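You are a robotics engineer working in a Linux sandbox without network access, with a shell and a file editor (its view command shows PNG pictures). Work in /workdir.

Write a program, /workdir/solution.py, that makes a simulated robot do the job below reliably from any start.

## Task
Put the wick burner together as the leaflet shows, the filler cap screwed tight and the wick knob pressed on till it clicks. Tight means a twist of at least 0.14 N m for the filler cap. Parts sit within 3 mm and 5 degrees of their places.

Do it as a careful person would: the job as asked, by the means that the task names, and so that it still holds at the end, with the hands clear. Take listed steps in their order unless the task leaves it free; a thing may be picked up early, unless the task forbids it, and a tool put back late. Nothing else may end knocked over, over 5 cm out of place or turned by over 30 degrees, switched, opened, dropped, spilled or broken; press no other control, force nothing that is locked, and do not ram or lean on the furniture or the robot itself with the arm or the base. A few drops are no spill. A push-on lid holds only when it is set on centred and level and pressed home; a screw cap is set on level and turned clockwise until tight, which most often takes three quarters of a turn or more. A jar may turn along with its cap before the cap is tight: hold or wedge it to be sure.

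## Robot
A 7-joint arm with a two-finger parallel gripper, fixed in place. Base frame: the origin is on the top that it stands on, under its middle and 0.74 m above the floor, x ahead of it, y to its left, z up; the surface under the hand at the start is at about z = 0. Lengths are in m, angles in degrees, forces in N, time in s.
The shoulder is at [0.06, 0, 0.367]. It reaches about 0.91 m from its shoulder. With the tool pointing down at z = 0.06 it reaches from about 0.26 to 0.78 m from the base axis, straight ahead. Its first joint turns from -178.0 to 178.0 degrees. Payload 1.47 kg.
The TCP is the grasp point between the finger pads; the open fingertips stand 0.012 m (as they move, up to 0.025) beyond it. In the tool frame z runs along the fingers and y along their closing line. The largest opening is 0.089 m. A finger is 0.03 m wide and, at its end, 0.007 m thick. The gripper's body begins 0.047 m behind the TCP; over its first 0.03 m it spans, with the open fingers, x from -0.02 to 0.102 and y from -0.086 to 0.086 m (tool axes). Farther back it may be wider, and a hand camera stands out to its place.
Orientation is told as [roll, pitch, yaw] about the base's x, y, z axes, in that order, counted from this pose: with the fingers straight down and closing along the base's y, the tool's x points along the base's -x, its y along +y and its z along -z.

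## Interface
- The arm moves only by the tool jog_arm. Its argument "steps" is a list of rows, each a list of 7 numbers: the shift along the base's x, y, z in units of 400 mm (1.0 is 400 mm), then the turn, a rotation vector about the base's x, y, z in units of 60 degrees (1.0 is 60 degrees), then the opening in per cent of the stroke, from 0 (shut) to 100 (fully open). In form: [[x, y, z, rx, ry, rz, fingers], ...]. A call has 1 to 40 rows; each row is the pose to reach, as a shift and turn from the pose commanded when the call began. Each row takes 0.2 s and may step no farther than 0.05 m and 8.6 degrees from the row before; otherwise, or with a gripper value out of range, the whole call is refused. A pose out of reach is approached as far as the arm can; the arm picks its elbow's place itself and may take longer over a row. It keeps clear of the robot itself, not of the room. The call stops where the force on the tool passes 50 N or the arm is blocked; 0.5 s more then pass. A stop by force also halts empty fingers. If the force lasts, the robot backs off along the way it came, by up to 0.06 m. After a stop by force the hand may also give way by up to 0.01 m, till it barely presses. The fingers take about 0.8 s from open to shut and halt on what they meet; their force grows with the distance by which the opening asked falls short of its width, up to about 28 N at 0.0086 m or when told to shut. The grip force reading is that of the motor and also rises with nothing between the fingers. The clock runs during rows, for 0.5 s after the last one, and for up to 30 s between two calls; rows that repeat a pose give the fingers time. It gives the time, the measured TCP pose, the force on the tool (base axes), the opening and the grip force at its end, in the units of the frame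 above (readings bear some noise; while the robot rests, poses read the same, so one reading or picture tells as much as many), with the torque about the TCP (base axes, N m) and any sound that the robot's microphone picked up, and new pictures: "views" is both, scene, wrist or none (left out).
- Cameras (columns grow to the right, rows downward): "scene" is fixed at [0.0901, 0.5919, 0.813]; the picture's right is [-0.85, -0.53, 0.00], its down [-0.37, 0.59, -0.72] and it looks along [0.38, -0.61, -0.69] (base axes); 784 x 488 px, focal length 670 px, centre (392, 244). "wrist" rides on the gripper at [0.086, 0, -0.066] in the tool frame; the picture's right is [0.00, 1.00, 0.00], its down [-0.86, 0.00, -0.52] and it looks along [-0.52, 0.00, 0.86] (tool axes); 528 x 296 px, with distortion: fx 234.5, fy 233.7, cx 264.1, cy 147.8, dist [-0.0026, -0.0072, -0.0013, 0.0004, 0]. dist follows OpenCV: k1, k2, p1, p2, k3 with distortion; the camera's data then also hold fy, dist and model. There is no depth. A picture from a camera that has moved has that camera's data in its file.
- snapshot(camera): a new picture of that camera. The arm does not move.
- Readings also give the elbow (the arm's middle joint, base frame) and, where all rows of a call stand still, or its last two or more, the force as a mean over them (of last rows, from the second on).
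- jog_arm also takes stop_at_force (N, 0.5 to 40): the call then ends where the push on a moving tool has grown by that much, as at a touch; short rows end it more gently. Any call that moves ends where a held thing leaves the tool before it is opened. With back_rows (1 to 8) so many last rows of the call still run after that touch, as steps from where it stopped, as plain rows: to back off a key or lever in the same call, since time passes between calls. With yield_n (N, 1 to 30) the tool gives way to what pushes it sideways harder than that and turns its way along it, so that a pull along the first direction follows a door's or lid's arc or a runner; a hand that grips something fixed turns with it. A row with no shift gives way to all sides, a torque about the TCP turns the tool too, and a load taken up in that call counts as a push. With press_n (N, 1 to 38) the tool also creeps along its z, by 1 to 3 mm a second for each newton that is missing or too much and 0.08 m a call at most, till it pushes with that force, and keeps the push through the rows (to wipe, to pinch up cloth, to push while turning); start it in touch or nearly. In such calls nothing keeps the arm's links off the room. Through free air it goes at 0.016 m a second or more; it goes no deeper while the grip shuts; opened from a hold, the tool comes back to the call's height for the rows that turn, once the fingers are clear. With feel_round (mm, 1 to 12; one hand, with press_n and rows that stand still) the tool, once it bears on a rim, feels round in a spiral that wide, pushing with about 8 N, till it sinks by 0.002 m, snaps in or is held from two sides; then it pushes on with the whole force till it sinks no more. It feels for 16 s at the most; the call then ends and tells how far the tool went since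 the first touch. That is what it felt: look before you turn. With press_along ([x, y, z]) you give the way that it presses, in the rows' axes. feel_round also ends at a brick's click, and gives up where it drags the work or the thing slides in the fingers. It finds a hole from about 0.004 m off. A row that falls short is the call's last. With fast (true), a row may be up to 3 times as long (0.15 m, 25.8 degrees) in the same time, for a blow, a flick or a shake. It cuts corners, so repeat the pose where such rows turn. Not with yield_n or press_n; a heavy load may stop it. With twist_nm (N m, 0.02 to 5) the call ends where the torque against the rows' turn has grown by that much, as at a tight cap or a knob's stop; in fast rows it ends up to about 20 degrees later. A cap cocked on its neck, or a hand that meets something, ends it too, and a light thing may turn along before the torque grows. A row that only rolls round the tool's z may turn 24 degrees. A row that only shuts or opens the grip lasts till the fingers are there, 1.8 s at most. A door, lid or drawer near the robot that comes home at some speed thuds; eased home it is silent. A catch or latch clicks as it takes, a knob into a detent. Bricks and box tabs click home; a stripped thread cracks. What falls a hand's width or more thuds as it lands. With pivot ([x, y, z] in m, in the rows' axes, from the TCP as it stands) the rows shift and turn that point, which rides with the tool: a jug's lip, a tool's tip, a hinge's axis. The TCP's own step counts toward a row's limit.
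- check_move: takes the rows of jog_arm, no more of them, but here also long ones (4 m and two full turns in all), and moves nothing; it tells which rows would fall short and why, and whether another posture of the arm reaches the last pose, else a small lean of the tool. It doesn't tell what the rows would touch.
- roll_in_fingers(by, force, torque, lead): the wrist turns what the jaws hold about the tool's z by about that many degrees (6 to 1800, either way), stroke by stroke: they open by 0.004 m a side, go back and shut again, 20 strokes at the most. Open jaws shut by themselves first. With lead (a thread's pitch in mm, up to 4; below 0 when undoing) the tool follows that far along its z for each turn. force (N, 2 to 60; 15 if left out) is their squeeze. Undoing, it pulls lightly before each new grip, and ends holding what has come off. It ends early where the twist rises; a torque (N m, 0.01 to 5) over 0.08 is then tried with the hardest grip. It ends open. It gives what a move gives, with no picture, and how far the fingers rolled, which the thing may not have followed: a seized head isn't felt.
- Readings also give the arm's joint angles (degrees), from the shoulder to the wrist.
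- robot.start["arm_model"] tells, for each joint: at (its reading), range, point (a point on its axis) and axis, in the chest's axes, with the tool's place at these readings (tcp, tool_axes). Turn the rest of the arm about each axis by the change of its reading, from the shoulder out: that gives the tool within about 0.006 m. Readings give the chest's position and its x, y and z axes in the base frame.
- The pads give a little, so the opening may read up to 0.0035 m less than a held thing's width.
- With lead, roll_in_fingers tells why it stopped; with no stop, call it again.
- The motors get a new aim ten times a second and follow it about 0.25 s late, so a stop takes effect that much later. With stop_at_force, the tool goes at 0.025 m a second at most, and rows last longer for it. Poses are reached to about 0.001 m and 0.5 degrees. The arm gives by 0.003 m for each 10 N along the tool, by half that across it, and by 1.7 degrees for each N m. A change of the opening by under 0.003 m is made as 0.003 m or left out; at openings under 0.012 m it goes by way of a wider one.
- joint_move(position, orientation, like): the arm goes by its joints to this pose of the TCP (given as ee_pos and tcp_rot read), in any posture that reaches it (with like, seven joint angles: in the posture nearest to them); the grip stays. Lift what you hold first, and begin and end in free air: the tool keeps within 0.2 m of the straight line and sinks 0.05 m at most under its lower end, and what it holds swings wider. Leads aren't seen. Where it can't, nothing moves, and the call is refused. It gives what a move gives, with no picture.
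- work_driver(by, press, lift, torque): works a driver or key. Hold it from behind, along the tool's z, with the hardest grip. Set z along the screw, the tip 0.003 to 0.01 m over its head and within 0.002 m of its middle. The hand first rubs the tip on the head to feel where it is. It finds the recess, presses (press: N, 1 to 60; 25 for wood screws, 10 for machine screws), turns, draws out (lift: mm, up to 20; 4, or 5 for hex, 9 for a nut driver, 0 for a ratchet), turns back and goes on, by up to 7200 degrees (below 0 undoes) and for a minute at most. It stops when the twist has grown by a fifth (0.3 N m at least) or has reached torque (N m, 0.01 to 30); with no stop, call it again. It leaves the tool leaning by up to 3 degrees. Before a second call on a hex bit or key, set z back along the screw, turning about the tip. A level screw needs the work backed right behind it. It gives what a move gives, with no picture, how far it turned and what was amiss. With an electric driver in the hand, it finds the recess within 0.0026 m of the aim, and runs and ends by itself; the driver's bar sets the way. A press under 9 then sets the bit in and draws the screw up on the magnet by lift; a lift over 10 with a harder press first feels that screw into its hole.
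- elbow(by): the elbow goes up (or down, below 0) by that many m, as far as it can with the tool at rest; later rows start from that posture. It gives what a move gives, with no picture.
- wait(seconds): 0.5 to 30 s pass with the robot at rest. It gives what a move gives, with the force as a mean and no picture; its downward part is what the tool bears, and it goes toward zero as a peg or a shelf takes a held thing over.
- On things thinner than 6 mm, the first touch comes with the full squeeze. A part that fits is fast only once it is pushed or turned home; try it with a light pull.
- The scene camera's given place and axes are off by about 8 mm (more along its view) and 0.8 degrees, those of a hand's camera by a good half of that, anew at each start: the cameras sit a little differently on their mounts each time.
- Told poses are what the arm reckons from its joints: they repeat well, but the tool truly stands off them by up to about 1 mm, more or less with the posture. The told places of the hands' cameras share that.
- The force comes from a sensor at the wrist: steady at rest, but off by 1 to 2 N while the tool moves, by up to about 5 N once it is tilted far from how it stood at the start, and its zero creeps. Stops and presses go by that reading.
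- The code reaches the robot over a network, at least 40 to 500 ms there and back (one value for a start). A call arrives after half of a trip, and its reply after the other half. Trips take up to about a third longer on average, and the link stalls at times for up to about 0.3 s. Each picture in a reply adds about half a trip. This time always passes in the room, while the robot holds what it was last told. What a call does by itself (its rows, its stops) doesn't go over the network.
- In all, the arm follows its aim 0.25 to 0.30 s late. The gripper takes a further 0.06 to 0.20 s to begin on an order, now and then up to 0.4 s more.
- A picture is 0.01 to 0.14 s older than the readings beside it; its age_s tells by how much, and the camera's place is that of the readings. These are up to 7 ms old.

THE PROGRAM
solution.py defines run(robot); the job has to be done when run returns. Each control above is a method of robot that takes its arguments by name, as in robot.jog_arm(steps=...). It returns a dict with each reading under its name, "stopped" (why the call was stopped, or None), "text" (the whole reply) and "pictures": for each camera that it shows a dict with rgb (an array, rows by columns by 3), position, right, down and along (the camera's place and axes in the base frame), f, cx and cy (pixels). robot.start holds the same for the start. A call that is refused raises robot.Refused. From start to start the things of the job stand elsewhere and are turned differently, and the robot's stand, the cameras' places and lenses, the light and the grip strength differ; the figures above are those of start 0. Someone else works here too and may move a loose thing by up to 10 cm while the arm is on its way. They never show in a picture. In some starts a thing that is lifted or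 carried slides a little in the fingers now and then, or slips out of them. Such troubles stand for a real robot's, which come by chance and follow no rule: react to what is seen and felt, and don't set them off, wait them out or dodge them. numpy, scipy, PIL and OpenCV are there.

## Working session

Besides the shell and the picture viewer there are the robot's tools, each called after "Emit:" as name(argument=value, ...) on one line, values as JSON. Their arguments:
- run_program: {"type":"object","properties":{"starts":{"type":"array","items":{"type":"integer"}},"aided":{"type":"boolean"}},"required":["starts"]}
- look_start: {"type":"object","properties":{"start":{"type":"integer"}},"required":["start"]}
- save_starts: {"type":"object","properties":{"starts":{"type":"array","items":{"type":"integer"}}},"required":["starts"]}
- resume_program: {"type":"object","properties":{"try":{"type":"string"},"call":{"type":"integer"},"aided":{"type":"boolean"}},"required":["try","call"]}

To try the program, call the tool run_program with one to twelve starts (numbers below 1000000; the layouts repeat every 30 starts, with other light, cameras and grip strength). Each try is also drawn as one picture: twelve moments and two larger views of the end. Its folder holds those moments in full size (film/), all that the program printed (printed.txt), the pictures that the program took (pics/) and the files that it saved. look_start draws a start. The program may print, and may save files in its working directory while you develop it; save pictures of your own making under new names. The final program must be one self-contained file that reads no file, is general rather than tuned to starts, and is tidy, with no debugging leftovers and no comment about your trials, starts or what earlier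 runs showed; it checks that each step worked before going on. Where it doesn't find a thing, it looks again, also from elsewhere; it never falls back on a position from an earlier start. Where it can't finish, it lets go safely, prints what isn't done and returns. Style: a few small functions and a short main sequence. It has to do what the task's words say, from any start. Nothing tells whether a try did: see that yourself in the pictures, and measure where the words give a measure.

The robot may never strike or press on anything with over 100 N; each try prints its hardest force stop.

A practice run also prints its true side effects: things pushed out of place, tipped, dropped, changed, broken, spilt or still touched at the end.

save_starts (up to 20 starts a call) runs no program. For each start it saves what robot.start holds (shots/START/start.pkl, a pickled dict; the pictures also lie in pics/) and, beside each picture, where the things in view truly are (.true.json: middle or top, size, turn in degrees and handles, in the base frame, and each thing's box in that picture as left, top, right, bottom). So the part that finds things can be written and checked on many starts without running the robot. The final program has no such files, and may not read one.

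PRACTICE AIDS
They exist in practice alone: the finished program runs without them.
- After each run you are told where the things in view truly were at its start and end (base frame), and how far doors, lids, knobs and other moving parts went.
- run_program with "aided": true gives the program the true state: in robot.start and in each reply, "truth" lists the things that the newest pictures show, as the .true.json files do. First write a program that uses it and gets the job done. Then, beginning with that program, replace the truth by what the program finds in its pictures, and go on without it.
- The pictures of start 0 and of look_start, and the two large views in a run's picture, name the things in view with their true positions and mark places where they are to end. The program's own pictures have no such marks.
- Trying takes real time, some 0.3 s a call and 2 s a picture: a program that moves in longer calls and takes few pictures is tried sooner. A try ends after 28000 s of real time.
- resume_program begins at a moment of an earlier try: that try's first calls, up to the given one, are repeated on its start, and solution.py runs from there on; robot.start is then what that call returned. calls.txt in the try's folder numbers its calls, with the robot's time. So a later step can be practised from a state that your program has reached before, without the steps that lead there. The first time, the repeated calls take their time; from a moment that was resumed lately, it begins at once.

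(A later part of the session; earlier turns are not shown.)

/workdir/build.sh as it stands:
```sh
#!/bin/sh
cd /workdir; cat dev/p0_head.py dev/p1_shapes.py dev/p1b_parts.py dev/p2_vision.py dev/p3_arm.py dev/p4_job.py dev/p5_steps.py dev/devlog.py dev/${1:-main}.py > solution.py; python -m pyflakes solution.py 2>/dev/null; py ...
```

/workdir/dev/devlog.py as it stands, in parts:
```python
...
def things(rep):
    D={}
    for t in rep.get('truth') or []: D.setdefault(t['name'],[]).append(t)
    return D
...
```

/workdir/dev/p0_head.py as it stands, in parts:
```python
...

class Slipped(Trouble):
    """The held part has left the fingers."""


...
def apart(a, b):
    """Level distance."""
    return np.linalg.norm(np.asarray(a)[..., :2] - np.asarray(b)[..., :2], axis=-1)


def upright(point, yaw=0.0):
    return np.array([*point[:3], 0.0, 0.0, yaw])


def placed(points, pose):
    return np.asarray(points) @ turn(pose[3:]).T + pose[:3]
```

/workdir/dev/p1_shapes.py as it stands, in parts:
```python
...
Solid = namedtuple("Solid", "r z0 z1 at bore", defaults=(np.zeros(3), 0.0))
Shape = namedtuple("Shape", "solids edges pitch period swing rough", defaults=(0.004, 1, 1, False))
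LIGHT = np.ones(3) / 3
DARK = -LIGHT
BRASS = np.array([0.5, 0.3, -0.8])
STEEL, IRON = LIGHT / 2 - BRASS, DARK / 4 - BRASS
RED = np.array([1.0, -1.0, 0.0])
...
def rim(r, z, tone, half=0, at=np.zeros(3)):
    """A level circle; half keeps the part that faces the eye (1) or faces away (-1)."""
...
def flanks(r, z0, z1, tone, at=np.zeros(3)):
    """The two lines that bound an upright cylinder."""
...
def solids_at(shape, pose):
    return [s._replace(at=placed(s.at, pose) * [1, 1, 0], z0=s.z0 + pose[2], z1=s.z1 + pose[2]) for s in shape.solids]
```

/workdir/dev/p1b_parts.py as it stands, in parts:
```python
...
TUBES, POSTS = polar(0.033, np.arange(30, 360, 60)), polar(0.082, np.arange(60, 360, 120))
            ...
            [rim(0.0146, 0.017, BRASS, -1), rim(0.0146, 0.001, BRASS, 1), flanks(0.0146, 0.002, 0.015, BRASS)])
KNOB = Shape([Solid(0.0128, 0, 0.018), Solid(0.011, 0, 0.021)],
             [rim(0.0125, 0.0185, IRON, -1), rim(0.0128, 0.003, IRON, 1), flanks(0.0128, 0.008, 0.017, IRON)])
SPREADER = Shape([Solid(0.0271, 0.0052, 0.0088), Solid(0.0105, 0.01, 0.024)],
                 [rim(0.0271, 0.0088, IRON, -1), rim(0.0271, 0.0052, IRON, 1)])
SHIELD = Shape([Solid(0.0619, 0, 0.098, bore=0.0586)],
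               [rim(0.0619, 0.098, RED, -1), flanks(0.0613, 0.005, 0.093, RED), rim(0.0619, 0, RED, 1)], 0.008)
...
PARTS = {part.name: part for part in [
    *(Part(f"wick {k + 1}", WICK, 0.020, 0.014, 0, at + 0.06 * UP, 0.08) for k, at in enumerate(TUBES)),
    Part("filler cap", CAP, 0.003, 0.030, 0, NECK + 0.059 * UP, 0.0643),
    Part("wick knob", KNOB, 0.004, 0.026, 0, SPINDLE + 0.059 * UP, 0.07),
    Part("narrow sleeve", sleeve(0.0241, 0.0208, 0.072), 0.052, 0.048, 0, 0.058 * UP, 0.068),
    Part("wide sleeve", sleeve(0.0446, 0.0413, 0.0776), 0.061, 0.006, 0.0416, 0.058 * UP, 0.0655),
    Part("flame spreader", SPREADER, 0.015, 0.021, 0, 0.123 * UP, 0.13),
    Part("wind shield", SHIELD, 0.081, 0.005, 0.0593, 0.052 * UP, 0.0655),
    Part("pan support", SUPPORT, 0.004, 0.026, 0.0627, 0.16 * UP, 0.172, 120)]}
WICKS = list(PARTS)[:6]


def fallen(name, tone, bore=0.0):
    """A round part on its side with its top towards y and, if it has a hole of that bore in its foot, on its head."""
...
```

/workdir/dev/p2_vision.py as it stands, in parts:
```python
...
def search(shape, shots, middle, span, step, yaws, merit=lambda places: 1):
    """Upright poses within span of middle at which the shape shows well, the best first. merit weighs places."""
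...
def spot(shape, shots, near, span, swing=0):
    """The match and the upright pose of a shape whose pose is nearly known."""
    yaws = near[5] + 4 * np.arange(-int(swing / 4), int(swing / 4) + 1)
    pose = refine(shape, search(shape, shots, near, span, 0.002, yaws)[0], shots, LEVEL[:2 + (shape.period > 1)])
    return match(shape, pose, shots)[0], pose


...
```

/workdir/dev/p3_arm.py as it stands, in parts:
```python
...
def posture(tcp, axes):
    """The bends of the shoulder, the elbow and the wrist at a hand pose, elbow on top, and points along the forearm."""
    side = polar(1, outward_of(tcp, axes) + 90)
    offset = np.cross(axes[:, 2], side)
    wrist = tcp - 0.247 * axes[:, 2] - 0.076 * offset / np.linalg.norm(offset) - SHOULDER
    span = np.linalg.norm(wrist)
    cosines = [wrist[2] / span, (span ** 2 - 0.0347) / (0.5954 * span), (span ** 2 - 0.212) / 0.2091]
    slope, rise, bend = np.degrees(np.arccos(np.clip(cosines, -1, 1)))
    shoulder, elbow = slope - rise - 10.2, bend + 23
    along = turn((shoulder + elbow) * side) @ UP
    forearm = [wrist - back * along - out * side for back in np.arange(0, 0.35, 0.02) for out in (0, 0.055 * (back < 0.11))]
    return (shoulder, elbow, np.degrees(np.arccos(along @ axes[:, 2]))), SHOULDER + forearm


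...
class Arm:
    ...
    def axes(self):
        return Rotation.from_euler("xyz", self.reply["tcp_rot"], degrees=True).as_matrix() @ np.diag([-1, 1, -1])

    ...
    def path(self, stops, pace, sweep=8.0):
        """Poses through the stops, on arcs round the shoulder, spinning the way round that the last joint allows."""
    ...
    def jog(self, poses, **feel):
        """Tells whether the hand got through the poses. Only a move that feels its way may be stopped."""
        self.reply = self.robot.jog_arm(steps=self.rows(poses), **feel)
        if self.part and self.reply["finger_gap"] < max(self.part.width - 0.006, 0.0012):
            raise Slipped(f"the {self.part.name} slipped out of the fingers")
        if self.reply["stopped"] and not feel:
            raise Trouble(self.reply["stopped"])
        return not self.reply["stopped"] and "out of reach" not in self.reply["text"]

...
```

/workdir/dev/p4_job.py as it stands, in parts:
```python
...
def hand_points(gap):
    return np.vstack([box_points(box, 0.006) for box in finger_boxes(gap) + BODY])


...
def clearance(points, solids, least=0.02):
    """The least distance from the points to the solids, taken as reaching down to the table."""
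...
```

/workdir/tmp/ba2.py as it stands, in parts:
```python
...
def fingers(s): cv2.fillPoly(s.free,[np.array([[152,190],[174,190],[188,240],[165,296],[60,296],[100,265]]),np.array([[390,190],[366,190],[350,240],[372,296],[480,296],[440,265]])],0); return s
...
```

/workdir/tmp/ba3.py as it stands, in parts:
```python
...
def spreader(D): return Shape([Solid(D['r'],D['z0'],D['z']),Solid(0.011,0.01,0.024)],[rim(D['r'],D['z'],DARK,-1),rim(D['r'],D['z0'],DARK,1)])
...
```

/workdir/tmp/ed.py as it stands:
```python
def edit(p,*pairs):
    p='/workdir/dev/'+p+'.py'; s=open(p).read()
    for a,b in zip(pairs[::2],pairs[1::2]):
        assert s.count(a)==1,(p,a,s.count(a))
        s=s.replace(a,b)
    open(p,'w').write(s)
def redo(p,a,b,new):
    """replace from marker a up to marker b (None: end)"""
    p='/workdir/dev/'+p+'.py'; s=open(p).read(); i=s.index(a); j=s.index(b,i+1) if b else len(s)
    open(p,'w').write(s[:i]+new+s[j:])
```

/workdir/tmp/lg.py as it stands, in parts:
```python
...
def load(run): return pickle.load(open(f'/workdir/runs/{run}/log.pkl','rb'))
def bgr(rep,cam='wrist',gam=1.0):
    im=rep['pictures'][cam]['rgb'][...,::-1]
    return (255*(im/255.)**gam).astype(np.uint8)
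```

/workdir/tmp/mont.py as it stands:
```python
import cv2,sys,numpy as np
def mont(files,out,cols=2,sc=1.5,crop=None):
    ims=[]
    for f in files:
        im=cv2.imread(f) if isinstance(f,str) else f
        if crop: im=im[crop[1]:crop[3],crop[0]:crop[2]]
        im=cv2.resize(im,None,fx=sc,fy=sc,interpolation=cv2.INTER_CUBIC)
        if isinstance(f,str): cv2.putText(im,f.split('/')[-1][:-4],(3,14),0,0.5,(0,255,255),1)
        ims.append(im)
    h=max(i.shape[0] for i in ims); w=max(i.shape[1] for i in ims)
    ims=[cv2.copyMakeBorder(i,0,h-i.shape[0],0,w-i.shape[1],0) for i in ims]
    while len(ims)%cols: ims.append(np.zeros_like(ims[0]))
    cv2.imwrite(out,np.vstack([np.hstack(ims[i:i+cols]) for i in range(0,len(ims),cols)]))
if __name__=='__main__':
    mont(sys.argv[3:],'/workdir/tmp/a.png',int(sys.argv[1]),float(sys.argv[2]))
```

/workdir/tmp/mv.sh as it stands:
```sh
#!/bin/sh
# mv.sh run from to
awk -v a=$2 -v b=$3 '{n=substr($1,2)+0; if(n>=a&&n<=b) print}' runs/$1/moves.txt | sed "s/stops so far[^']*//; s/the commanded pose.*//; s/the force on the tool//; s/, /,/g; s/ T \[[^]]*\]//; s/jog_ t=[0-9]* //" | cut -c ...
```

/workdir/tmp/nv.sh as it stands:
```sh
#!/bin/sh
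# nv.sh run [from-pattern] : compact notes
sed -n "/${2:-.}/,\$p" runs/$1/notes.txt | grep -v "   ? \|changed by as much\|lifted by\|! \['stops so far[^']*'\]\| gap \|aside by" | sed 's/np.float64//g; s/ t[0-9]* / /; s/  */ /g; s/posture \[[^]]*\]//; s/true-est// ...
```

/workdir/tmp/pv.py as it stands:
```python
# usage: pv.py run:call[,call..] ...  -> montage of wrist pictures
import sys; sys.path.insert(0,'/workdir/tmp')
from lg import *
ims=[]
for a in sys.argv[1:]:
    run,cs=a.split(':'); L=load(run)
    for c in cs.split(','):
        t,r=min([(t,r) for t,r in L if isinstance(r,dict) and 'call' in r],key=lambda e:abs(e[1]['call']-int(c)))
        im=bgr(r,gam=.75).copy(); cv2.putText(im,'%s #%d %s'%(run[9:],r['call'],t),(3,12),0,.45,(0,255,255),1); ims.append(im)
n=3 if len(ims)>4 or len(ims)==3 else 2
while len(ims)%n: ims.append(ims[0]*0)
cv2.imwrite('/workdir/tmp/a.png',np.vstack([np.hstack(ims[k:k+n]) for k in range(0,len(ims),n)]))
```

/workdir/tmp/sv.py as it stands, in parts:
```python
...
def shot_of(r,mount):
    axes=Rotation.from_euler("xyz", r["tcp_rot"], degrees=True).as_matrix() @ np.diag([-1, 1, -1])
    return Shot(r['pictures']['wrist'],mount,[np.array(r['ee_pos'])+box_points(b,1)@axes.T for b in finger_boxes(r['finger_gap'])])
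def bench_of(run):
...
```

View /workdir/tmp/a.png

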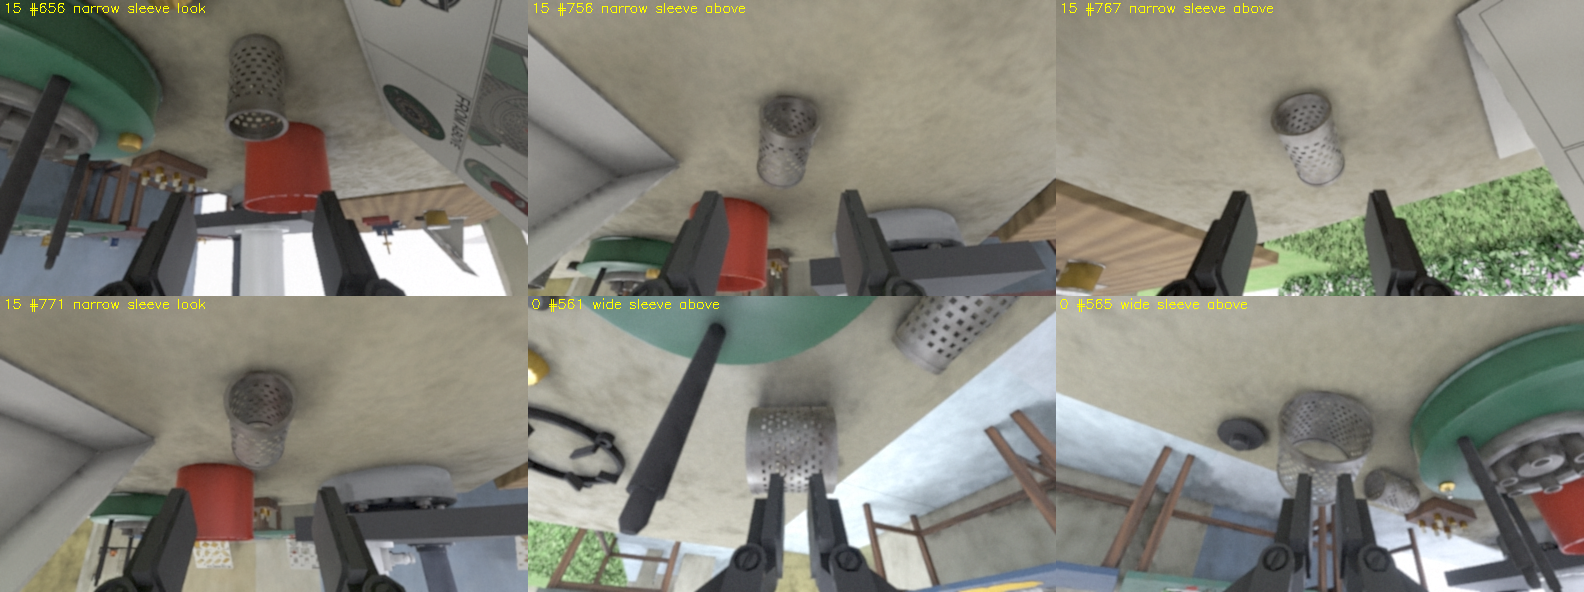

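```bash
cd /workdir && cat > tmp/h1.py <<'E'
import re,glob,sys,numpy as np
rows={}
for f in sorted(sum([glob.glob('runs/%s_*/notes.txt'%r) for r in sys.argv[1:]],[])):
    for l in open(f):
        m=re.search(r'^#(\d+) t\d+ (.*) (hover|close|seated|aside) by grip .*true-est \[(.*?)\] tilt (\d+)',l)
        if m and 'old' not in l:
            d=np.array(m[4].split(),float); n=re.sub(r' \d','',m[2])
            rows.setdefault((n,m[3]),[]).append((np.hypot(*d[:2]),d[2],int(m[5]),f.split('/')[1][:3]+'_'+f.split('start')[1].split('/')[0]+'#'+m[1]))
for k,v in sorted(rows.items()):
    if k[1] in('close','aside'):
        a=np.array([x[:3] for x in v]); print(k,len(v),'xy med %.1f max %.1f | z min %.1f | tilt max %d'%(np.median(a[:,0]),a[:,0].max(),a[:,1].min(),a[:,2].max()),[(round(x[0],1),x[1],x[2],x[3]) for x in v if x[0]>2.5 or x[1]<-3.5 or x[2]>4][:6].__repr__().replace('np.float64',''))
E
python tmp/h1.py 025 026 027
```

```text
('filler cap', 'aside') 13 xy med 0.8 max 9.4 | z min -22.6 | tilt max 179 [((2.5), (0.4), 0, '025_67#251'), ((1.2), (-2.8), 179, '026_90#300'), ((1.3), (1.1), 179, '026_90#339'), ((9.4), (-22.6), 74, '027_1#101'), ((0.6), (-5.1), 91, '027_1#142'), ((0.8), (-6.0), 91, '027_1#194')]
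('filler cap', 'close') 22 xy med 0.8 max 1.8 | z min -5.0 | tilt max 180 [((1.1), (-5.0), 2, '026_103#264'), ((0.8), (-3.3), 179, '026_90#291'), ((1.1), (-0.4), 180, '026_90#328'), ((1.2), (-3.6), 2, '026_95#287')]
('flame spreader', 'aside') 1 xy med 0.5 max 0.5 | z min -0.5 | tilt max 0 []
('flame spreader', 'close') 16 xy med 1.0 max 1.6 | z min -0.8 | tilt max 1 []
('narrow sleeve', 'aside') 3 xy med 1.2 max 35.4 | z min -29.5 | tilt max 74 [((35.4), (-29.5), 74, '027_15#230')]
('narrow sleeve', 'close') 23 xy med 1.0 max 1.4 | z min -7.4 | tilt max 1 [((0.5), (-7.4), 0, '025_75#431'), ((1.3), (-7.0), 1, '025_75#445'), ((1.1), (-6.9), 1, '025_75#460'), ((0.1), (-6.0), 1, '025_75#475'), ((1.2), (-5.5), 1, '025_75#492'), ((1.1), (-5.4), 1, '025_75#508')]
('pan support', 'aside') 1 xy med 6.9 max 6.9 | z min 0.2 | tilt max 0 [((6.9), (0.2), 0, '025_70#284')]
('pan support', 'close') 17 xy med 6.8 max 7.8 | z min -1.5 | tilt max 1 [((5.6), (-0.2), 0, '025_62#615'), ((7.2), (-0.1), 0, '025_67#605'), ((6.4), (-0.8), 1, '025_69#582'), ((6.6), (-1.0), 1, '025_76#577'), ((7.0), (0.6), 0, '025_77#603'), ((6.4), (-0.9), 1, '025_78#648')]
('wick', 'close') 135 xy med 0.8 max 2.4 | z min -2.7 | tilt max 3 []
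('wick knob', 'aside') 17 xy med 0.9 max 3.0 | z min -1.1 | tilt max 1 [((3.0), (0.8), 0, '025_75#364')]
('wick knob', 'close') 18 xy med 1.0 max 2.7 | z min -3.8 | tilt max 1 [((2.7), (-0.0), 0, '026_103#394'), ((1.2), (-3.8), 0, '026_94#412')]
('wide sleeve', 'aside') 22 xy med 0.9 max 41.7 | z min -50.3 | tilt max 82 [((41.7), (-50.3), 82, '027_7#177')]
('wide sleeve', 'close') 16 xy med 0.5 max 1.4 | z min -3.3 | tilt max 1 []
('wind shield', 'aside') 18 xy med 1.8 max 50.2 | z min -87.1 | tilt max 90 [((10.4), (-10.8), 21, '025_61#438'), ((3.1), (-13.9), 4, '025_61#445'), ((3.9), (-12.4), 4, '025_61#452'), ((11.2), (-15.0), 17, '025_61#460'), ((4.6), (-23.8), 5, '025_61#467'), ((0.9), (-7.3), 1, '026_94#584')]
('wind shield', 'close') 16 xy med 0.8 max 2.0 | z min -5.5 | tilt max 179 [((1.1), (-5.5), 1, '025_69#542'), ((2.0), (-4.7), 179, '026_75#605')]
```

```bash
cd /workdir && cat tmp/lg.py tmp/t2.py; sed -n 1,25p tmp/sv.py; grep -h "spreader done\|knob done" runs/026_*/notes.txt | cut -c1-120 | head -30
```

```text
import pickle,sys,cv2,numpy as np
sys.path.insert(0,'/workdir/tmp')
from mont import mont
def load(run): return pickle.load(open(f'/workdir/runs/{run}/log.pkl','rb'))
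def bgr(rep,cam='wrist',gam=1.0):
    im=rep['pictures'][cam]['rgb'][...,::-1]
    return (255*(im/255.)**gam).astype(np.uint8)
import sys; sys.path.insert(0,'/workdir/tmp')
from sv import *
def shots_of(run,calls):
    L=load(run); m=[r for t,r in L if t=='mount'][0]
    R=[r for t,r in L if isinstance(r,dict) and r.get('call') in calls]
    return [shot_of(r,m) for r in R],R
if __name__=='__main__':
  for run,name,calls in (('028_start17','narrow sleeve',(397,401,404,408,412)),('028_start17','narrow sleeve',(394,)),('028_start17','wide sleeve',(660,663,666,669)),('028_start17','wide sleeve',(657,)),('028_start17','wide sleeve',(743,))):
    S,R=shots_of(run,calls); t=[things(r)[TRUE[name]][0] for r in R if TRUE[name] in things(r)][-1]; c=np.array(t['centre'])*[1,1,0]
    out=[]
    for tn,tone in dict(DARK=DARK,NB=-BRASS,IRON=IRON,STEEL=STEEL,S4=LIGHT/4-BRASS).items():
        s,p=find(fallen(name,tone)[0].shape,S,upright(c),.02); out.append('%s %.2f %.0fmm %.0f'%(tn,s,1e3*apart(p,c),p[5]))
    print(name,t['tilt'],t['yaw'],'|'.join(out),'| standing %.2f'%find(PARTS[name].shape,S,upright(c),.03)[0])
# offline: true vs best false score of every part in the saved scans
import sys,glob,re; sys.path.insert(0,'/workdir/tmp')
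from lg import *
exec(open('/workdir/solution.py').read())
def shot_of(r,mount):
    axes=Rotation.from_euler("xyz", r["tcp_rot"], degrees=True).as_matrix() @ np.diag([-1, 1, -1])
    return Shot(r['pictures']['wrist'],mount,[np.array(r['ee_pos'])+box_points(b,1)@axes.T for b in finger_boxes(r['finger_gap'])])
def bench_of(run):
    L=load(run); mount=[r for t,r in L if t=='mount'][0]; b=Bench()
    est=[e for t,r in L if isinstance(r,dict) for e in r.get('est',[])]
    b.put('tank',[e[2] for e in est if e[1]=='calibrated'][0])
    b.shots=[shot_of(r,mount) for t,r in L if t=='scan'][:5]
    rings=[s.project(b.tank[:3]+polar(0.16,np.arange(0,360,3))[None]) for s in b.shots]
    b.hue=np.median(np.vstack([s.hue(r)[s.shows(r)] for s,r in zip(b.shots,rings)]),0)
    b.put('leaflet',[e[2] for e in est if e[0]=='leaflet'][0])
    T={}
    for t,r in L[:14]:
        if isinstance(r,dict): T.update(things(r))
    return b,T,L,mount
def what(T,q):
    d,n=min((apart(t['centre'],q),n) for n in T for t in T[n])
    return '('+(n[:9] if d<.05 else '%.2f,%.2f'%tuple(q[:2]))+')'
if __name__=='__main__':
  for d in sorted(glob.glob('/workdir/runs/02[56]_*'))[int(sys.argv[1])::2]:
    run=d.split('/')[-1]; b,T,L,m=bench_of(run); out=[]
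#437 t862 wick knob done 0.23 off 5.1 [0.513 0.001 0.059] true-est [-2.6 -2.9 -1. ] tilt 0 yaw -140.0 [ 0.   0.  97.4] 
#527 t1012 flame spreader done 0.11 off 4.4 [ 0.51  -0.089  0.123] true-est [-2.9 -0.4  0. ] tilt 0 yaw 151.0 [ 0.   0. 
#404 t688 wick knob done 0.06 off 4.3 [ 0.595 -0.103  0.059] true-est [-2.8  3.1 -1. ] tilt 0 yaw 168.0 [ 0.   0.  74.7]
#494 t819 flame spreader done 0.05 off 1.4 [ 0.53  -0.159  0.123] true-est [ 1.6 -1.7  0. ] tilt 0 yaw 116.0 [ 0.   0.  
#419 t798 wick knob done -0.02 off 2.8 [0.451 0.339 0.059] true-est [ 0.5  3.1 -1. ] tilt 0 yaw -130.0 [  0.    0.  147.
#534 t976 flame spreader done 0.01 off 0.4 [0.449 0.255 0.123] true-est [0.1 0.7 0. ] tilt 0 yaw -105.0 [  -0.    -0.  -
#401 t852 wick knob done 0.18 off 4.7 [0.51  0.004 0.059] true-est [-3.3 -4.5 -1. ] tilt 0 yaw 158.0 [ 0.   0.  37.1] 
#488 t1011 flame spreader done 0.09 off 0.7 [ 0.502 -0.085  0.123] true-est [ 1.6 -2.   0. ] tilt 0 yaw 157.0 [ 0.   0. 
#453 t857 wick knob done 0.20 off 4.8 [0.516 0.06  0.059] true-est [-1.3 -2.9 -1. ] tilt 0 yaw -67.0 [  -0.   -0. -169.]
#541 t984 flame spreader done 0.12 off 0.3 [ 0.515 -0.03   0.123] true-est [1.6 0.9 0. ] tilt 0 yaw -175.0 [ 0.   0.  91
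#475 t963 wick knob done -0.02 off 2.5 [0.316 0.382 0.059] true-est [-1.5  1.1 -1. ] tilt 0 yaw -37.0 [  0.    0.  -75.4
#563 t1118 flame spreader done 0.15 off 4.6 [0.372 0.318 0.123] true-est [3.  3.7 0. ] tilt 0 yaw -143.0 [  0.    0.  14
#430 t892 wick knob done 0.03 off 5.9 [0.517 0.046 0.059] true-est [-2.5  4.9 -1. ] tilt 0 yaw -46.0 [  0.    0.  169.1]
#438 t874 wick knob done 0.25 off 2.4 [0.491 0.039 0.059] true-est [ 3.1  1.  -1. ] tilt 0 yaw 43.0 [  0.    0.  -54.9] 
#558 t1086 flame spreader done 0.00 off 0.6 [ 0.501 -0.046  0.123] true-est [ 1.1 -0.4  0. ] tilt 0 yaw -160.0 [ 0.   0.
#492 t851 wick knob done 0.18 off 0.5 [ 0.493 -0.027  0.059] true-est [ 0.4 -0.2 -1. ] tilt 0 yaw -172.0 [  0.    0.  14
#583 t977 flame spreader done 0.08 off 1.0 [ 0.504 -0.114  0.123] true-est [2.1 0.5 0. ] tilt 0 yaw 158.0 [ 0.   0.  77.
#481 t994 wick knob done 0.14 off 0.5 [ 0.347 -0.34   0.059] true-est [ 1.  -0.7 -1. ] tilt 0 yaw 43.0 [  0.    0.  -56.
#571 t1151 flame spreader done 0.15 off 4.3 [ 0.289 -0.403  0.123] true-est [-1.8  1.5  0. ] tilt 0 yaw 124.0 [ 0.   0. 
```

```bash
cd /workdir && python tmp/pv.py 026_start103:437,527 026_start104:404,494 026_start95:481,571 2>&1 | tail -1; ls runs | grep ^026
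```

```text
026_start101
026_start102
026_start103
026_start104
026_start75
026_start82
026_start90
026_start93
026_start94
026_start95
026_start96
026_start98
```

View /workdir/tmp/a.png

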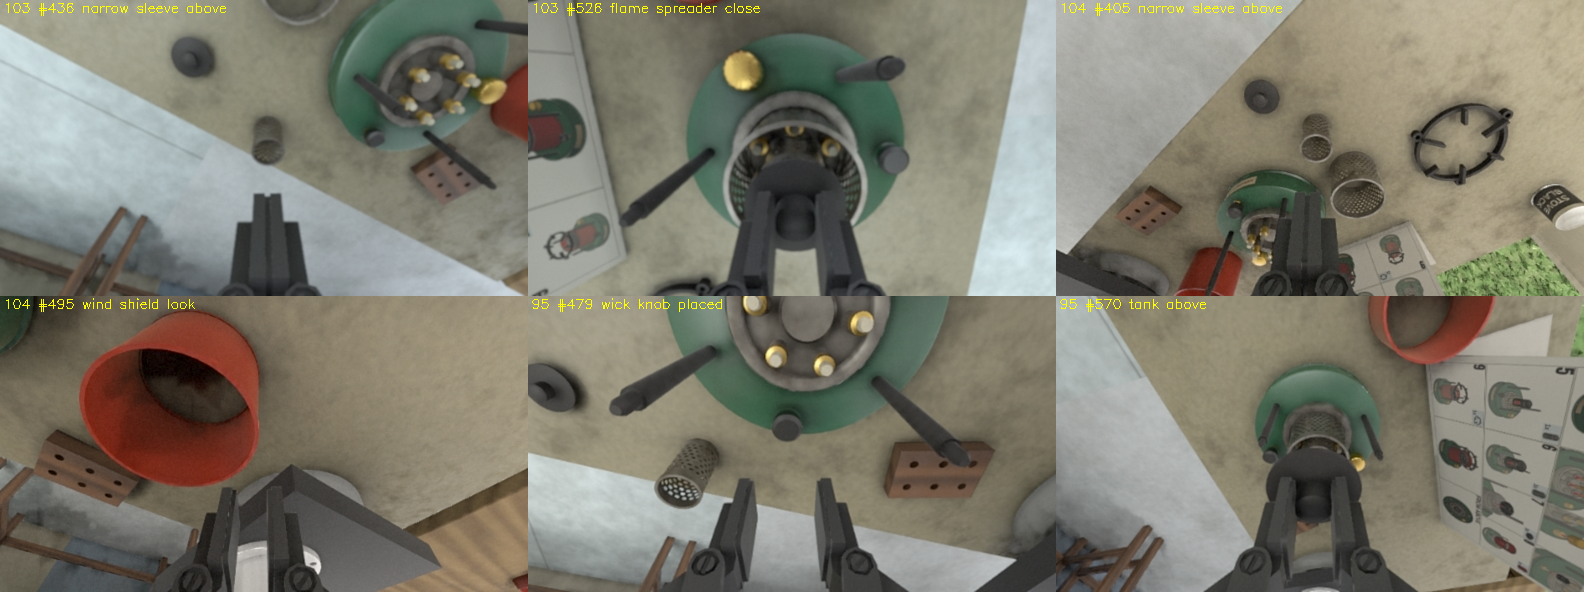

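```bash
cd /workdir && ./build.sh && cat > tmp/d1.py <<'E'
import sys,glob; sys.path.insert(0,'/workdir/tmp')
from sv import *
def knob(t): return Shape(KNOB.solids,[rim(0.0125, 0.0185, t, -1), rim(0.0128, 0.003, t, 1), flanks(0.0128, 0.008, 0.017, t)])
def spr(t): return Shape(SPREADER.solids,[rim(0.0271, 0.0088, t, -1), rim(0.0271, 0.0052, t, 1)])
T=dict(IRON=IRON,DARK=DARK,LIGHT=LIGHT,RED=RED,RD=RED+DARK/4,RI=RED/2+IRON,NB=-BRASS,R2=RED+IRON)
ims=[]
for nm,mk in(('wick knob',knob),('flame spreader',spr)):
  res=[]
  for d in sorted(glob.glob('/workdir/runs/02[56]_*')):
    run=d.split('/')[-1]; L=load(run); m=[r for t,r in L if t=='mount'][0]
    for t,r in L:
        if t==nm+' done' and things(r).get(nm):
            tr=things(r)[nm][0]; P=upright([*tr['centre'][:2],tr['foot_top_z'][0]]); s=shot_of(r,m)
            res.append([spot(mk(v),[s],P,.002)[0] for v in T.values()]+[1e3*apart(spot(mk(v),[s],P,.004)[1],P) for v in T.values()])
            if nm[0]=='f' and len(ims)<6: ims.append(bgr(r,gam=.75))
  res=np.array(res); print(nm,len(res))
  for k,n in enumerate(T): print('  ',n,'min %.2f med %.2f'%(res[:,k].min(),np.median(res[:,k])),'off max %.1f'%res[:,k+len(T)].max())
cv2.imwrite('/workdir/tmp/a.png',np.vstack([np.hstack(ims[:3]),np.hstack(ims[3:])]))
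E
python tmp/d1.py
```

```text
wick knob 18
   IRON min -0.10 med 0.05 off max 7.2
   DARK min -0.09 med 0.26 off max 5.5
   LIGHT min -0.31 med 0.10 off max 6.8
   RED min 0.26 med 0.66 off max 6.8
   RD min 0.45 med 0.58 off max 3.0
   RI min 0.28 med 0.34 off max 3.2
   NB min -0.09 med 0.02 off max 9.1
   R2 min 0.48 med 0.56 off max 3.0
flame spreader 16
   IRON min -0.00 med 0.08 off max 6.6
   DARK min -0.33 med -0.04 off max 6.2
   LIGHT min 0.38 med 0.51 off max 2.9
   RED min -0.06 med 0.01 off max 7.3
   RD min -0.19 med -0.02 off max 6.0
   RI min -0.05 med 0.07 off max 6.5
   NB min 0.28 med 0.35 off max 3.0
   R2 min -0.05 med 0.06 off max 6.3
```

View /workdir/tmp/a.png

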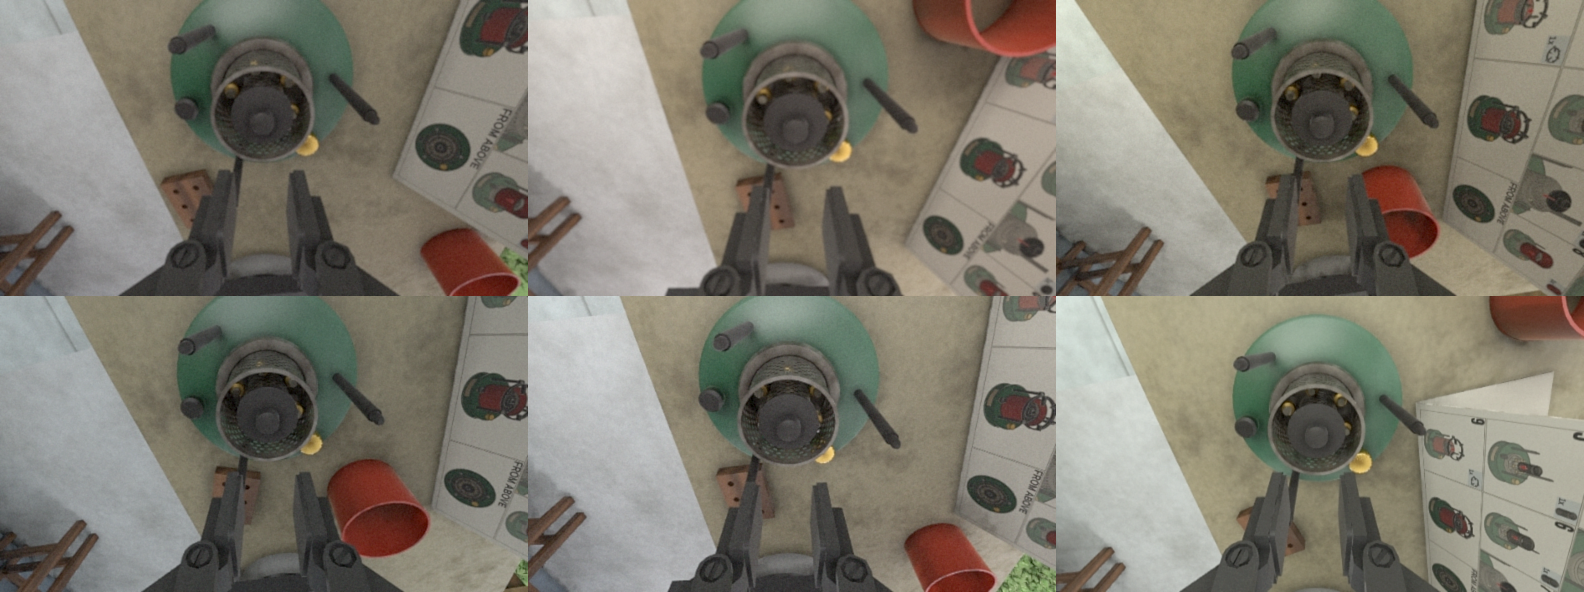

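```bash
cd /workdir && tmp/mv.sh 029_start33 111 121 220; tmp/nv.sh 029_start33 "#100" 150 | head -14; grep -l "leant" runs/02[5-9]*/notes.txt; ls runs/029_start33 runs/029_start33/film; python - <<'E'
import json,glob,collections
c=collections.Counter()
for s in range(30):
    names=set()
    for f in glob.glob(f'/workdir/shots/{s}/pics/*.true.json'):
        d=json.load(open(f)); d=d if isinstance(d,list) else d.get('things',d)
        names|={t['name'] for t in d}
    c.update(names)
print(c)
E
```

```text
#111 [0.6652,-0.3331,0.2967] [0.1,0.0,85.9] F [-0.1,0.3,0.4] gap 0.036 0.2 J [-24.4,54.1,-11.3,41.6,9.1,85.1,62.2]  
#114 [0.6188,-0.2329,0.1118] [-0.2,35.0,160.1] F [0.1,0.2,1.2] gap 0.04 0.0 J [-28.3,37.1,6.1,124.2,2.9,-16.1,-7.8]  
#116 [0.6441,-0.2392,0.0668] [-0.2,35.0,160.1] F [-0.2,0.5,0.6] gap 0.04 0.0 J [-26.9,47.1,5.1,115.4,3.0,-17.4,-7.8]  
#117 [0.6628,-0.2475,0.032] [-0.2,35.0,159.5] F [-0.2,0.7,1.0] gap 0.04 0.1 J [-25.8,54.8,4.3,107.5,3.4,-17.2,-7.5] {'stop_at_force': 4} 
#118 [0.6623,-0.2478,0.0334] [0.2,35.0,159.6] F [0.1,0.4,0.7] gap 0.0296 27.5 J [-25.2,54.6,3.7,107.6,3.7,-17.1,-7.5]  ['the wrist leant on something,up to 10 N']
#119 [0.6468,-0.2395,0.0598] [0.1,34.9,160.2] F [-0.1,0.4,0.3] gap 0.0296 28.6 J [-26.1,48.4,4.5,114.2,3.1,-17.4,-7.6]  ['the wrist leant on something,up to 14 N']
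#120 [0.6192,-0.2314,0.1119] [0.1,34.9,160.2] F [-0.3,0.3,0.2] gap 0.0296 27.7 J [-27.4,37.0,5.3,124.3,2.9,-16.0,-7.3]  
#100 chose #0 of 530 twist 2 lean 0 room 13.6  [-20. 53. -3. 75. 3. 52. -4.]
#100 aside at [ 0.6708 -0.2501 0. 0. 0. 140. ]
#104 foot above seat -0.0 [-1.0, 0.9, 1.5]
#111 chose #0 of 19 twist -65 lean 0 room 20.0  [-24. 54. -11. 42. 9. 85. 62.]
#112 filler cap above 0.62 [ 0.669 -0.251 0. ]  [1.9 0.6 0. ] tilt 0 yaw -88.0 [ 0. 0. 140.] 
#114 chose #0 of 168 twist 3 lean 35 room 14.6  [-28. 37. 6. 124. 3. -16. -8.]
#115 filler cap look 0.60 [ 0.67 -0.249 0. ]  [ 1.5 -0.8 0. ] tilt 0 yaw -88.0 [ 0. 0. 140.] 
#118 ! ['the wrist leant on something, up to 10 N']
#119 ! ['the wrist leant on something, up to 14 N']
#121 tip 1 from [ 0.5377 -0.1954 -0.8202]
#123 ! ['heard: thud', 'stopped in row 11: the held thing left the tool; the commanded pose is now the measured one']
#123 TROUBLE filler cap the filler cap slipped out of the fingers
#124 ===== right filler cap
#128 chose #0 of 27 twist -2 lean 0 room 20.0  [-29. 37. -4. 70. 3. 73. 1.]
runs/029_start33/notes.txt
runs/029_start33:
calls.txt
film
film.png
log.pkl
moves.txt
notes.txt
pics
printed.txt
solution.py

runs/029_start33/film:
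00_0s.png
01_16s.png
02_41s.png
03_59s.png
04_95s.png
05_119s.png
06_143s.png
07_175s.png
08_210s.png
09_254s.png
10_298s.png
11_336s.png
Counter({'pan support': 30, 'stove tank': 30, 'wind shield': 30, 'wide burner sleeve': 30, 'stove wick': 30, 'narrow burner sleeve': 30, 'flame spreader': 30, 'filler cap': 30, 'wick knob': 29, 'wick holder': 26, 'leaflet': 15})
```

```bash
cd /workdir && cat > tmp/w1.py <<'E'
import sys; sys.path.insert(0,'/workdir/tmp')
from sv import *
b,T,L,m=bench_of('029_start33')
for n in T: print(n,T[n][0]['centre'])
print('leaflet',b.poses['leaflet'])
for tcp in ([0.6441,-0.2392,0.0668],[0.6623,-0.2478,0.0334]):
    tcp=np.array(tcp); axes=Rotation.from_euler("xyz",[0.2,35.0,159.6], degrees=True).as_matrix() @ np.diag([-1, 1, -1])
    ang,fa=posture(tcp,axes); print(ang,fa[0],fa[1],fa[10])
    print('posts',placed(POSTS,b.tank).round(3).tolist())
    for n in b.poses: print(n,clearance(fa,solids_at(b.shapes[n],b.poses[n]),.2), clearance(tcp+hand_points(.04)@axes.T,solids_at(b.shapes[n],b.poses[n]),.2))
E
python tmp/w1.py; python tmp/pv.py 029_start33:112,115,93,96
```

```text
stove tank [0.5, -0.033, 0.086]
stove wick [0.331, 0.045, 0.025]
narrow burner sleeve [0.665, 0.089, 0.036]
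flame spreader [0.757, 0.093, 0.012]
wide burner sleeve [0.702, -0.126, 0.039]
wind shield [0.275, -0.198, 0.049]
pan support [0.863, -0.169, 0.013]
filler cap [0.773, -0.034, 0.009]
wick knob [0.197, 0.072, 0.011]
wick holder [0.293, 0.031, 0.011]
leaflet [0.427, -0.427, 0.133]
leaflet [ 0.4223 -0.4285  0.      0.      0.     90.5912]
(np.float64(46.90701090568062), np.float64(115.57821319009079), np.float64(17.506082416475117)) [ 0.4542 -0.1649  0.2256] [ 0.4329 -0.2156  0.2256] [ 0.4264 -0.1533  0.3209]
posts [[0.436, 0.02, 0.0], [0.484, -0.113, 0.0], [0.576, -0.005, 0.0]]
tank 0.07635708580618088 0.04003300645305948
leaflet 0.19852143974632405 0.07057126354252946
(np.float64(54.4168847630756), np.float64(107.85627270585046), np.float64(17.29666954951223)) [ 0.4724 -0.1734  0.1922] [ 0.4511 -0.2241  0.1922] [ 0.4444 -0.1616  0.2874]
posts [[0.436, 0.02, 0.0], [0.484, -0.113, 0.0], [0.576, -0.005, 0.0]]
tank 0.05960669325166684 0.03760031396198421
leaflet 0.17649771114419158 0.0500322988155085
```

View /workdir/runs/029_start33/film/07_175s.png

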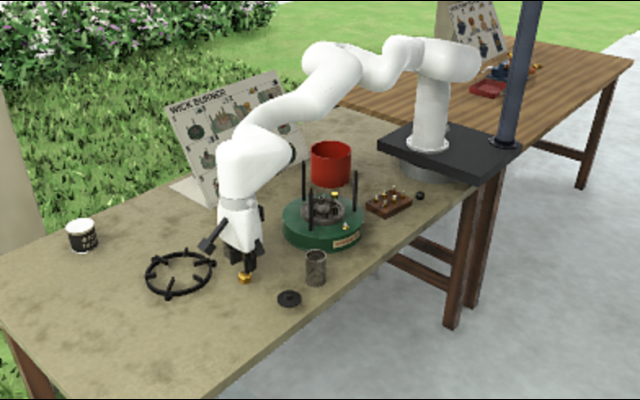

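```bash
cd /workdir && cat > tmp/x.py <<'E'
exec(open('tmp/ed.py').read())
edit('p0_head', '''class Slipped(Trouble):
    """The held part has left the fingers."""
''','''class Lost(Trouble):
    """A part has left the fingers or its seat."""

    def __init__(self, name, place):
        super().__init__(f"the {name} has slipped away")
        self.name, self.place = name, place
''')
edit('p3_arm', '''raise Slipped(f"the {self.part.name} slipped out of the fingers")''','''name, self.part = self.part.name, None
            raise Lost(name, self.carried)''',
'''    forearm = [wrist - back * along - out * side for back in np.arange(0, 0.35, 0.02) for out in (0, 0.055 * (back < 0.11))]
''','''    forearm = [wrist - back * along + out * side
               for back in np.arange(0, 0.35, 0.02) for out in ((-0.055, 0, 0.035) if back < 0.11 else (0,))]
''')
edit('p1b_parts', '''KNOB = Shape([Solid(0.0128, 0, 0.018), Solid(0.011, 0, 0.021)],
             [rim(0.0125, 0.0185, IRON, -1), rim(0.0128, 0.003, IRON, 1), flanks(0.0128, 0.008, 0.017, IRON)])
SPREADER = Shape([Solid(0.0271, 0.0052, 0.0088), Solid(0.0105, 0.01, 0.024)],
                 [rim(0.0271, 0.0088, IRON, -1), rim(0.0271, 0.0052, IRON, 1)])
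''','',
'"wick knob", KNOB,','"wick knob", knob(IRON),','"flame spreader", SPREADER,','"flame spreader", spreader(IRON),',
'''WICKS = list(PARTS)[:6]
''','''WICKS = list(PARTS)[:6]
# Two parts stand out from the tank by other tones than from the table.
FITTED = {"wick knob": knob(RED + IRON), "flame spreader": spreader(LIGHT)}
''')
E
grep -n "def sleeve" dev/*.py; tail -8 dev/p1_shapes.py; head -5 dev/p1b_parts.py
```

```text
dev/p1b_parts.py:1:def sleeve(r, bore, height):
        return points @ axes.T + pose[:3], along @ axes.T, outward @ axes.T, tones
    return moved_edge


def solids_at(shape, pose):
    return [s._replace(at=placed(s.at, pose) * [1, 1, 0], z0=s.z0 + pose[2], z1=s.z1 + pose[2]) for s in shape.solids]


def sleeve(r, bore, height):
    return Shape([Solid(r, 0, height, bore=bore)],
                 [rim(r, height, STEEL), rim(bore, height, DARK - STEEL), flanks(r, 0.01, height - 0.005, DARK),
                  rim(r, 0, DARK, 1)], 0.003)
```

```bash
cd /workdir && for f in runs/02[56]_*/notes.txt; do echo "$(echo $f | sed 's/.*start//; s/\/.*//') $(grep -h 'sector\|tight after' $f | cut -d' ' -f3- | sed 's/np.float64//g' | awk '{printf "%s | ", $0}' | sed -E 's/\.[0-9]+//g') $(grep -h ' twist [-0-9]* [-0-9.]*$' $f | tail -3 | awk '{printf "%s ", $5}') $(grep -h 'pressed' $f | cut -d' ' -f4- | cut -c1-32)"; done
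```

```text
61 sector 80 5 | tight after 1050 |  0.180 0.190 0.210  
62 sector 75 0 | tight after 1200 |  0.160 0.240  True [-5.3, -1.0, 16.3] -0.65863
67 sector 80 5 | tight after 1200 |  0.200 0.200 0.250  True [-8.6, -0.4, 20.0] -0.95863
69 sector 75 0 | tight after 1050 |  0.200 0.200 0.210  True [-9.9, 0.4, 27.2] -0.758639
70   
75 sector 70 -5 | tight after 1125 |  0.190 0.190 0.220  True [-7.5, -0.8, 19.3] -1.35863
76 sector 75 0 | tight after 1125 |  0.210  True [-10.4, 0.2, 24.0] -0.85863
77 sector 70 -4 | tight after 1050 |  0.200 0.180 0.220  True [-13.4, -2.4, 30.0] -0.7586
78 sector 80 5 | tight after 1125 |  0.210  True [-13.3, 0.1, 30.3] -1.25863
82 sector 65 -10 |  0.110 0.120 0.120  
87 sector 65 -10 | tight after 1050 |  0.180 0.190 0.220  True [-9.6, -5.2, 26.0] -0.65863
89   
101 sector 70 10 | tight after 1140 |  0.170 0.180 0.210  True [-14.4, -0.8, 36.5] -1.0586
102 sector 35 -25 | tight after 1080 |  0.180 0.170 0.240  True [-10.2, 1.9, 24.9] -1.05863
103 sector 25 -35 | tight after 1080 |  0.160 0.200 0.210  True [-6.0, -6.2, 19.8] -1.15863
104 sector 70 10 | tight after 1080 |  0.210  True [-11.7, -0.9, 27.7] 0.84136
75 sector 65 5 | tight after 1140 |  0.200 0.190 0.310  True [-6.0, -0.4, 18.7] -1.85863
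82 sector 60 0 | tight after 1080 |  0.170 0.190 0.210  True [-7.1, -7.9, 23.0] -1.05863
90   
93 sector 55 -5 | tight after 1140 |  0.200 0.200 0.210  True [-6.3, -2.1, 15.7] -1.35863
94 sector 70 10 | tight after 1019 |  0.190 0.200 0.230  True [-11.3, -1.0, 29.9] -0.9586
95 sector 80 20 | tight after 1140 |  0.170 0.190 0.360  True [-6.6, 0.1, 18.1] -0.958639
96 sector 75 15 | tight after 1080 |  0.190 0.200 0.210  True [-3.7, 5.4, 18.5] -1.958639
98   
```

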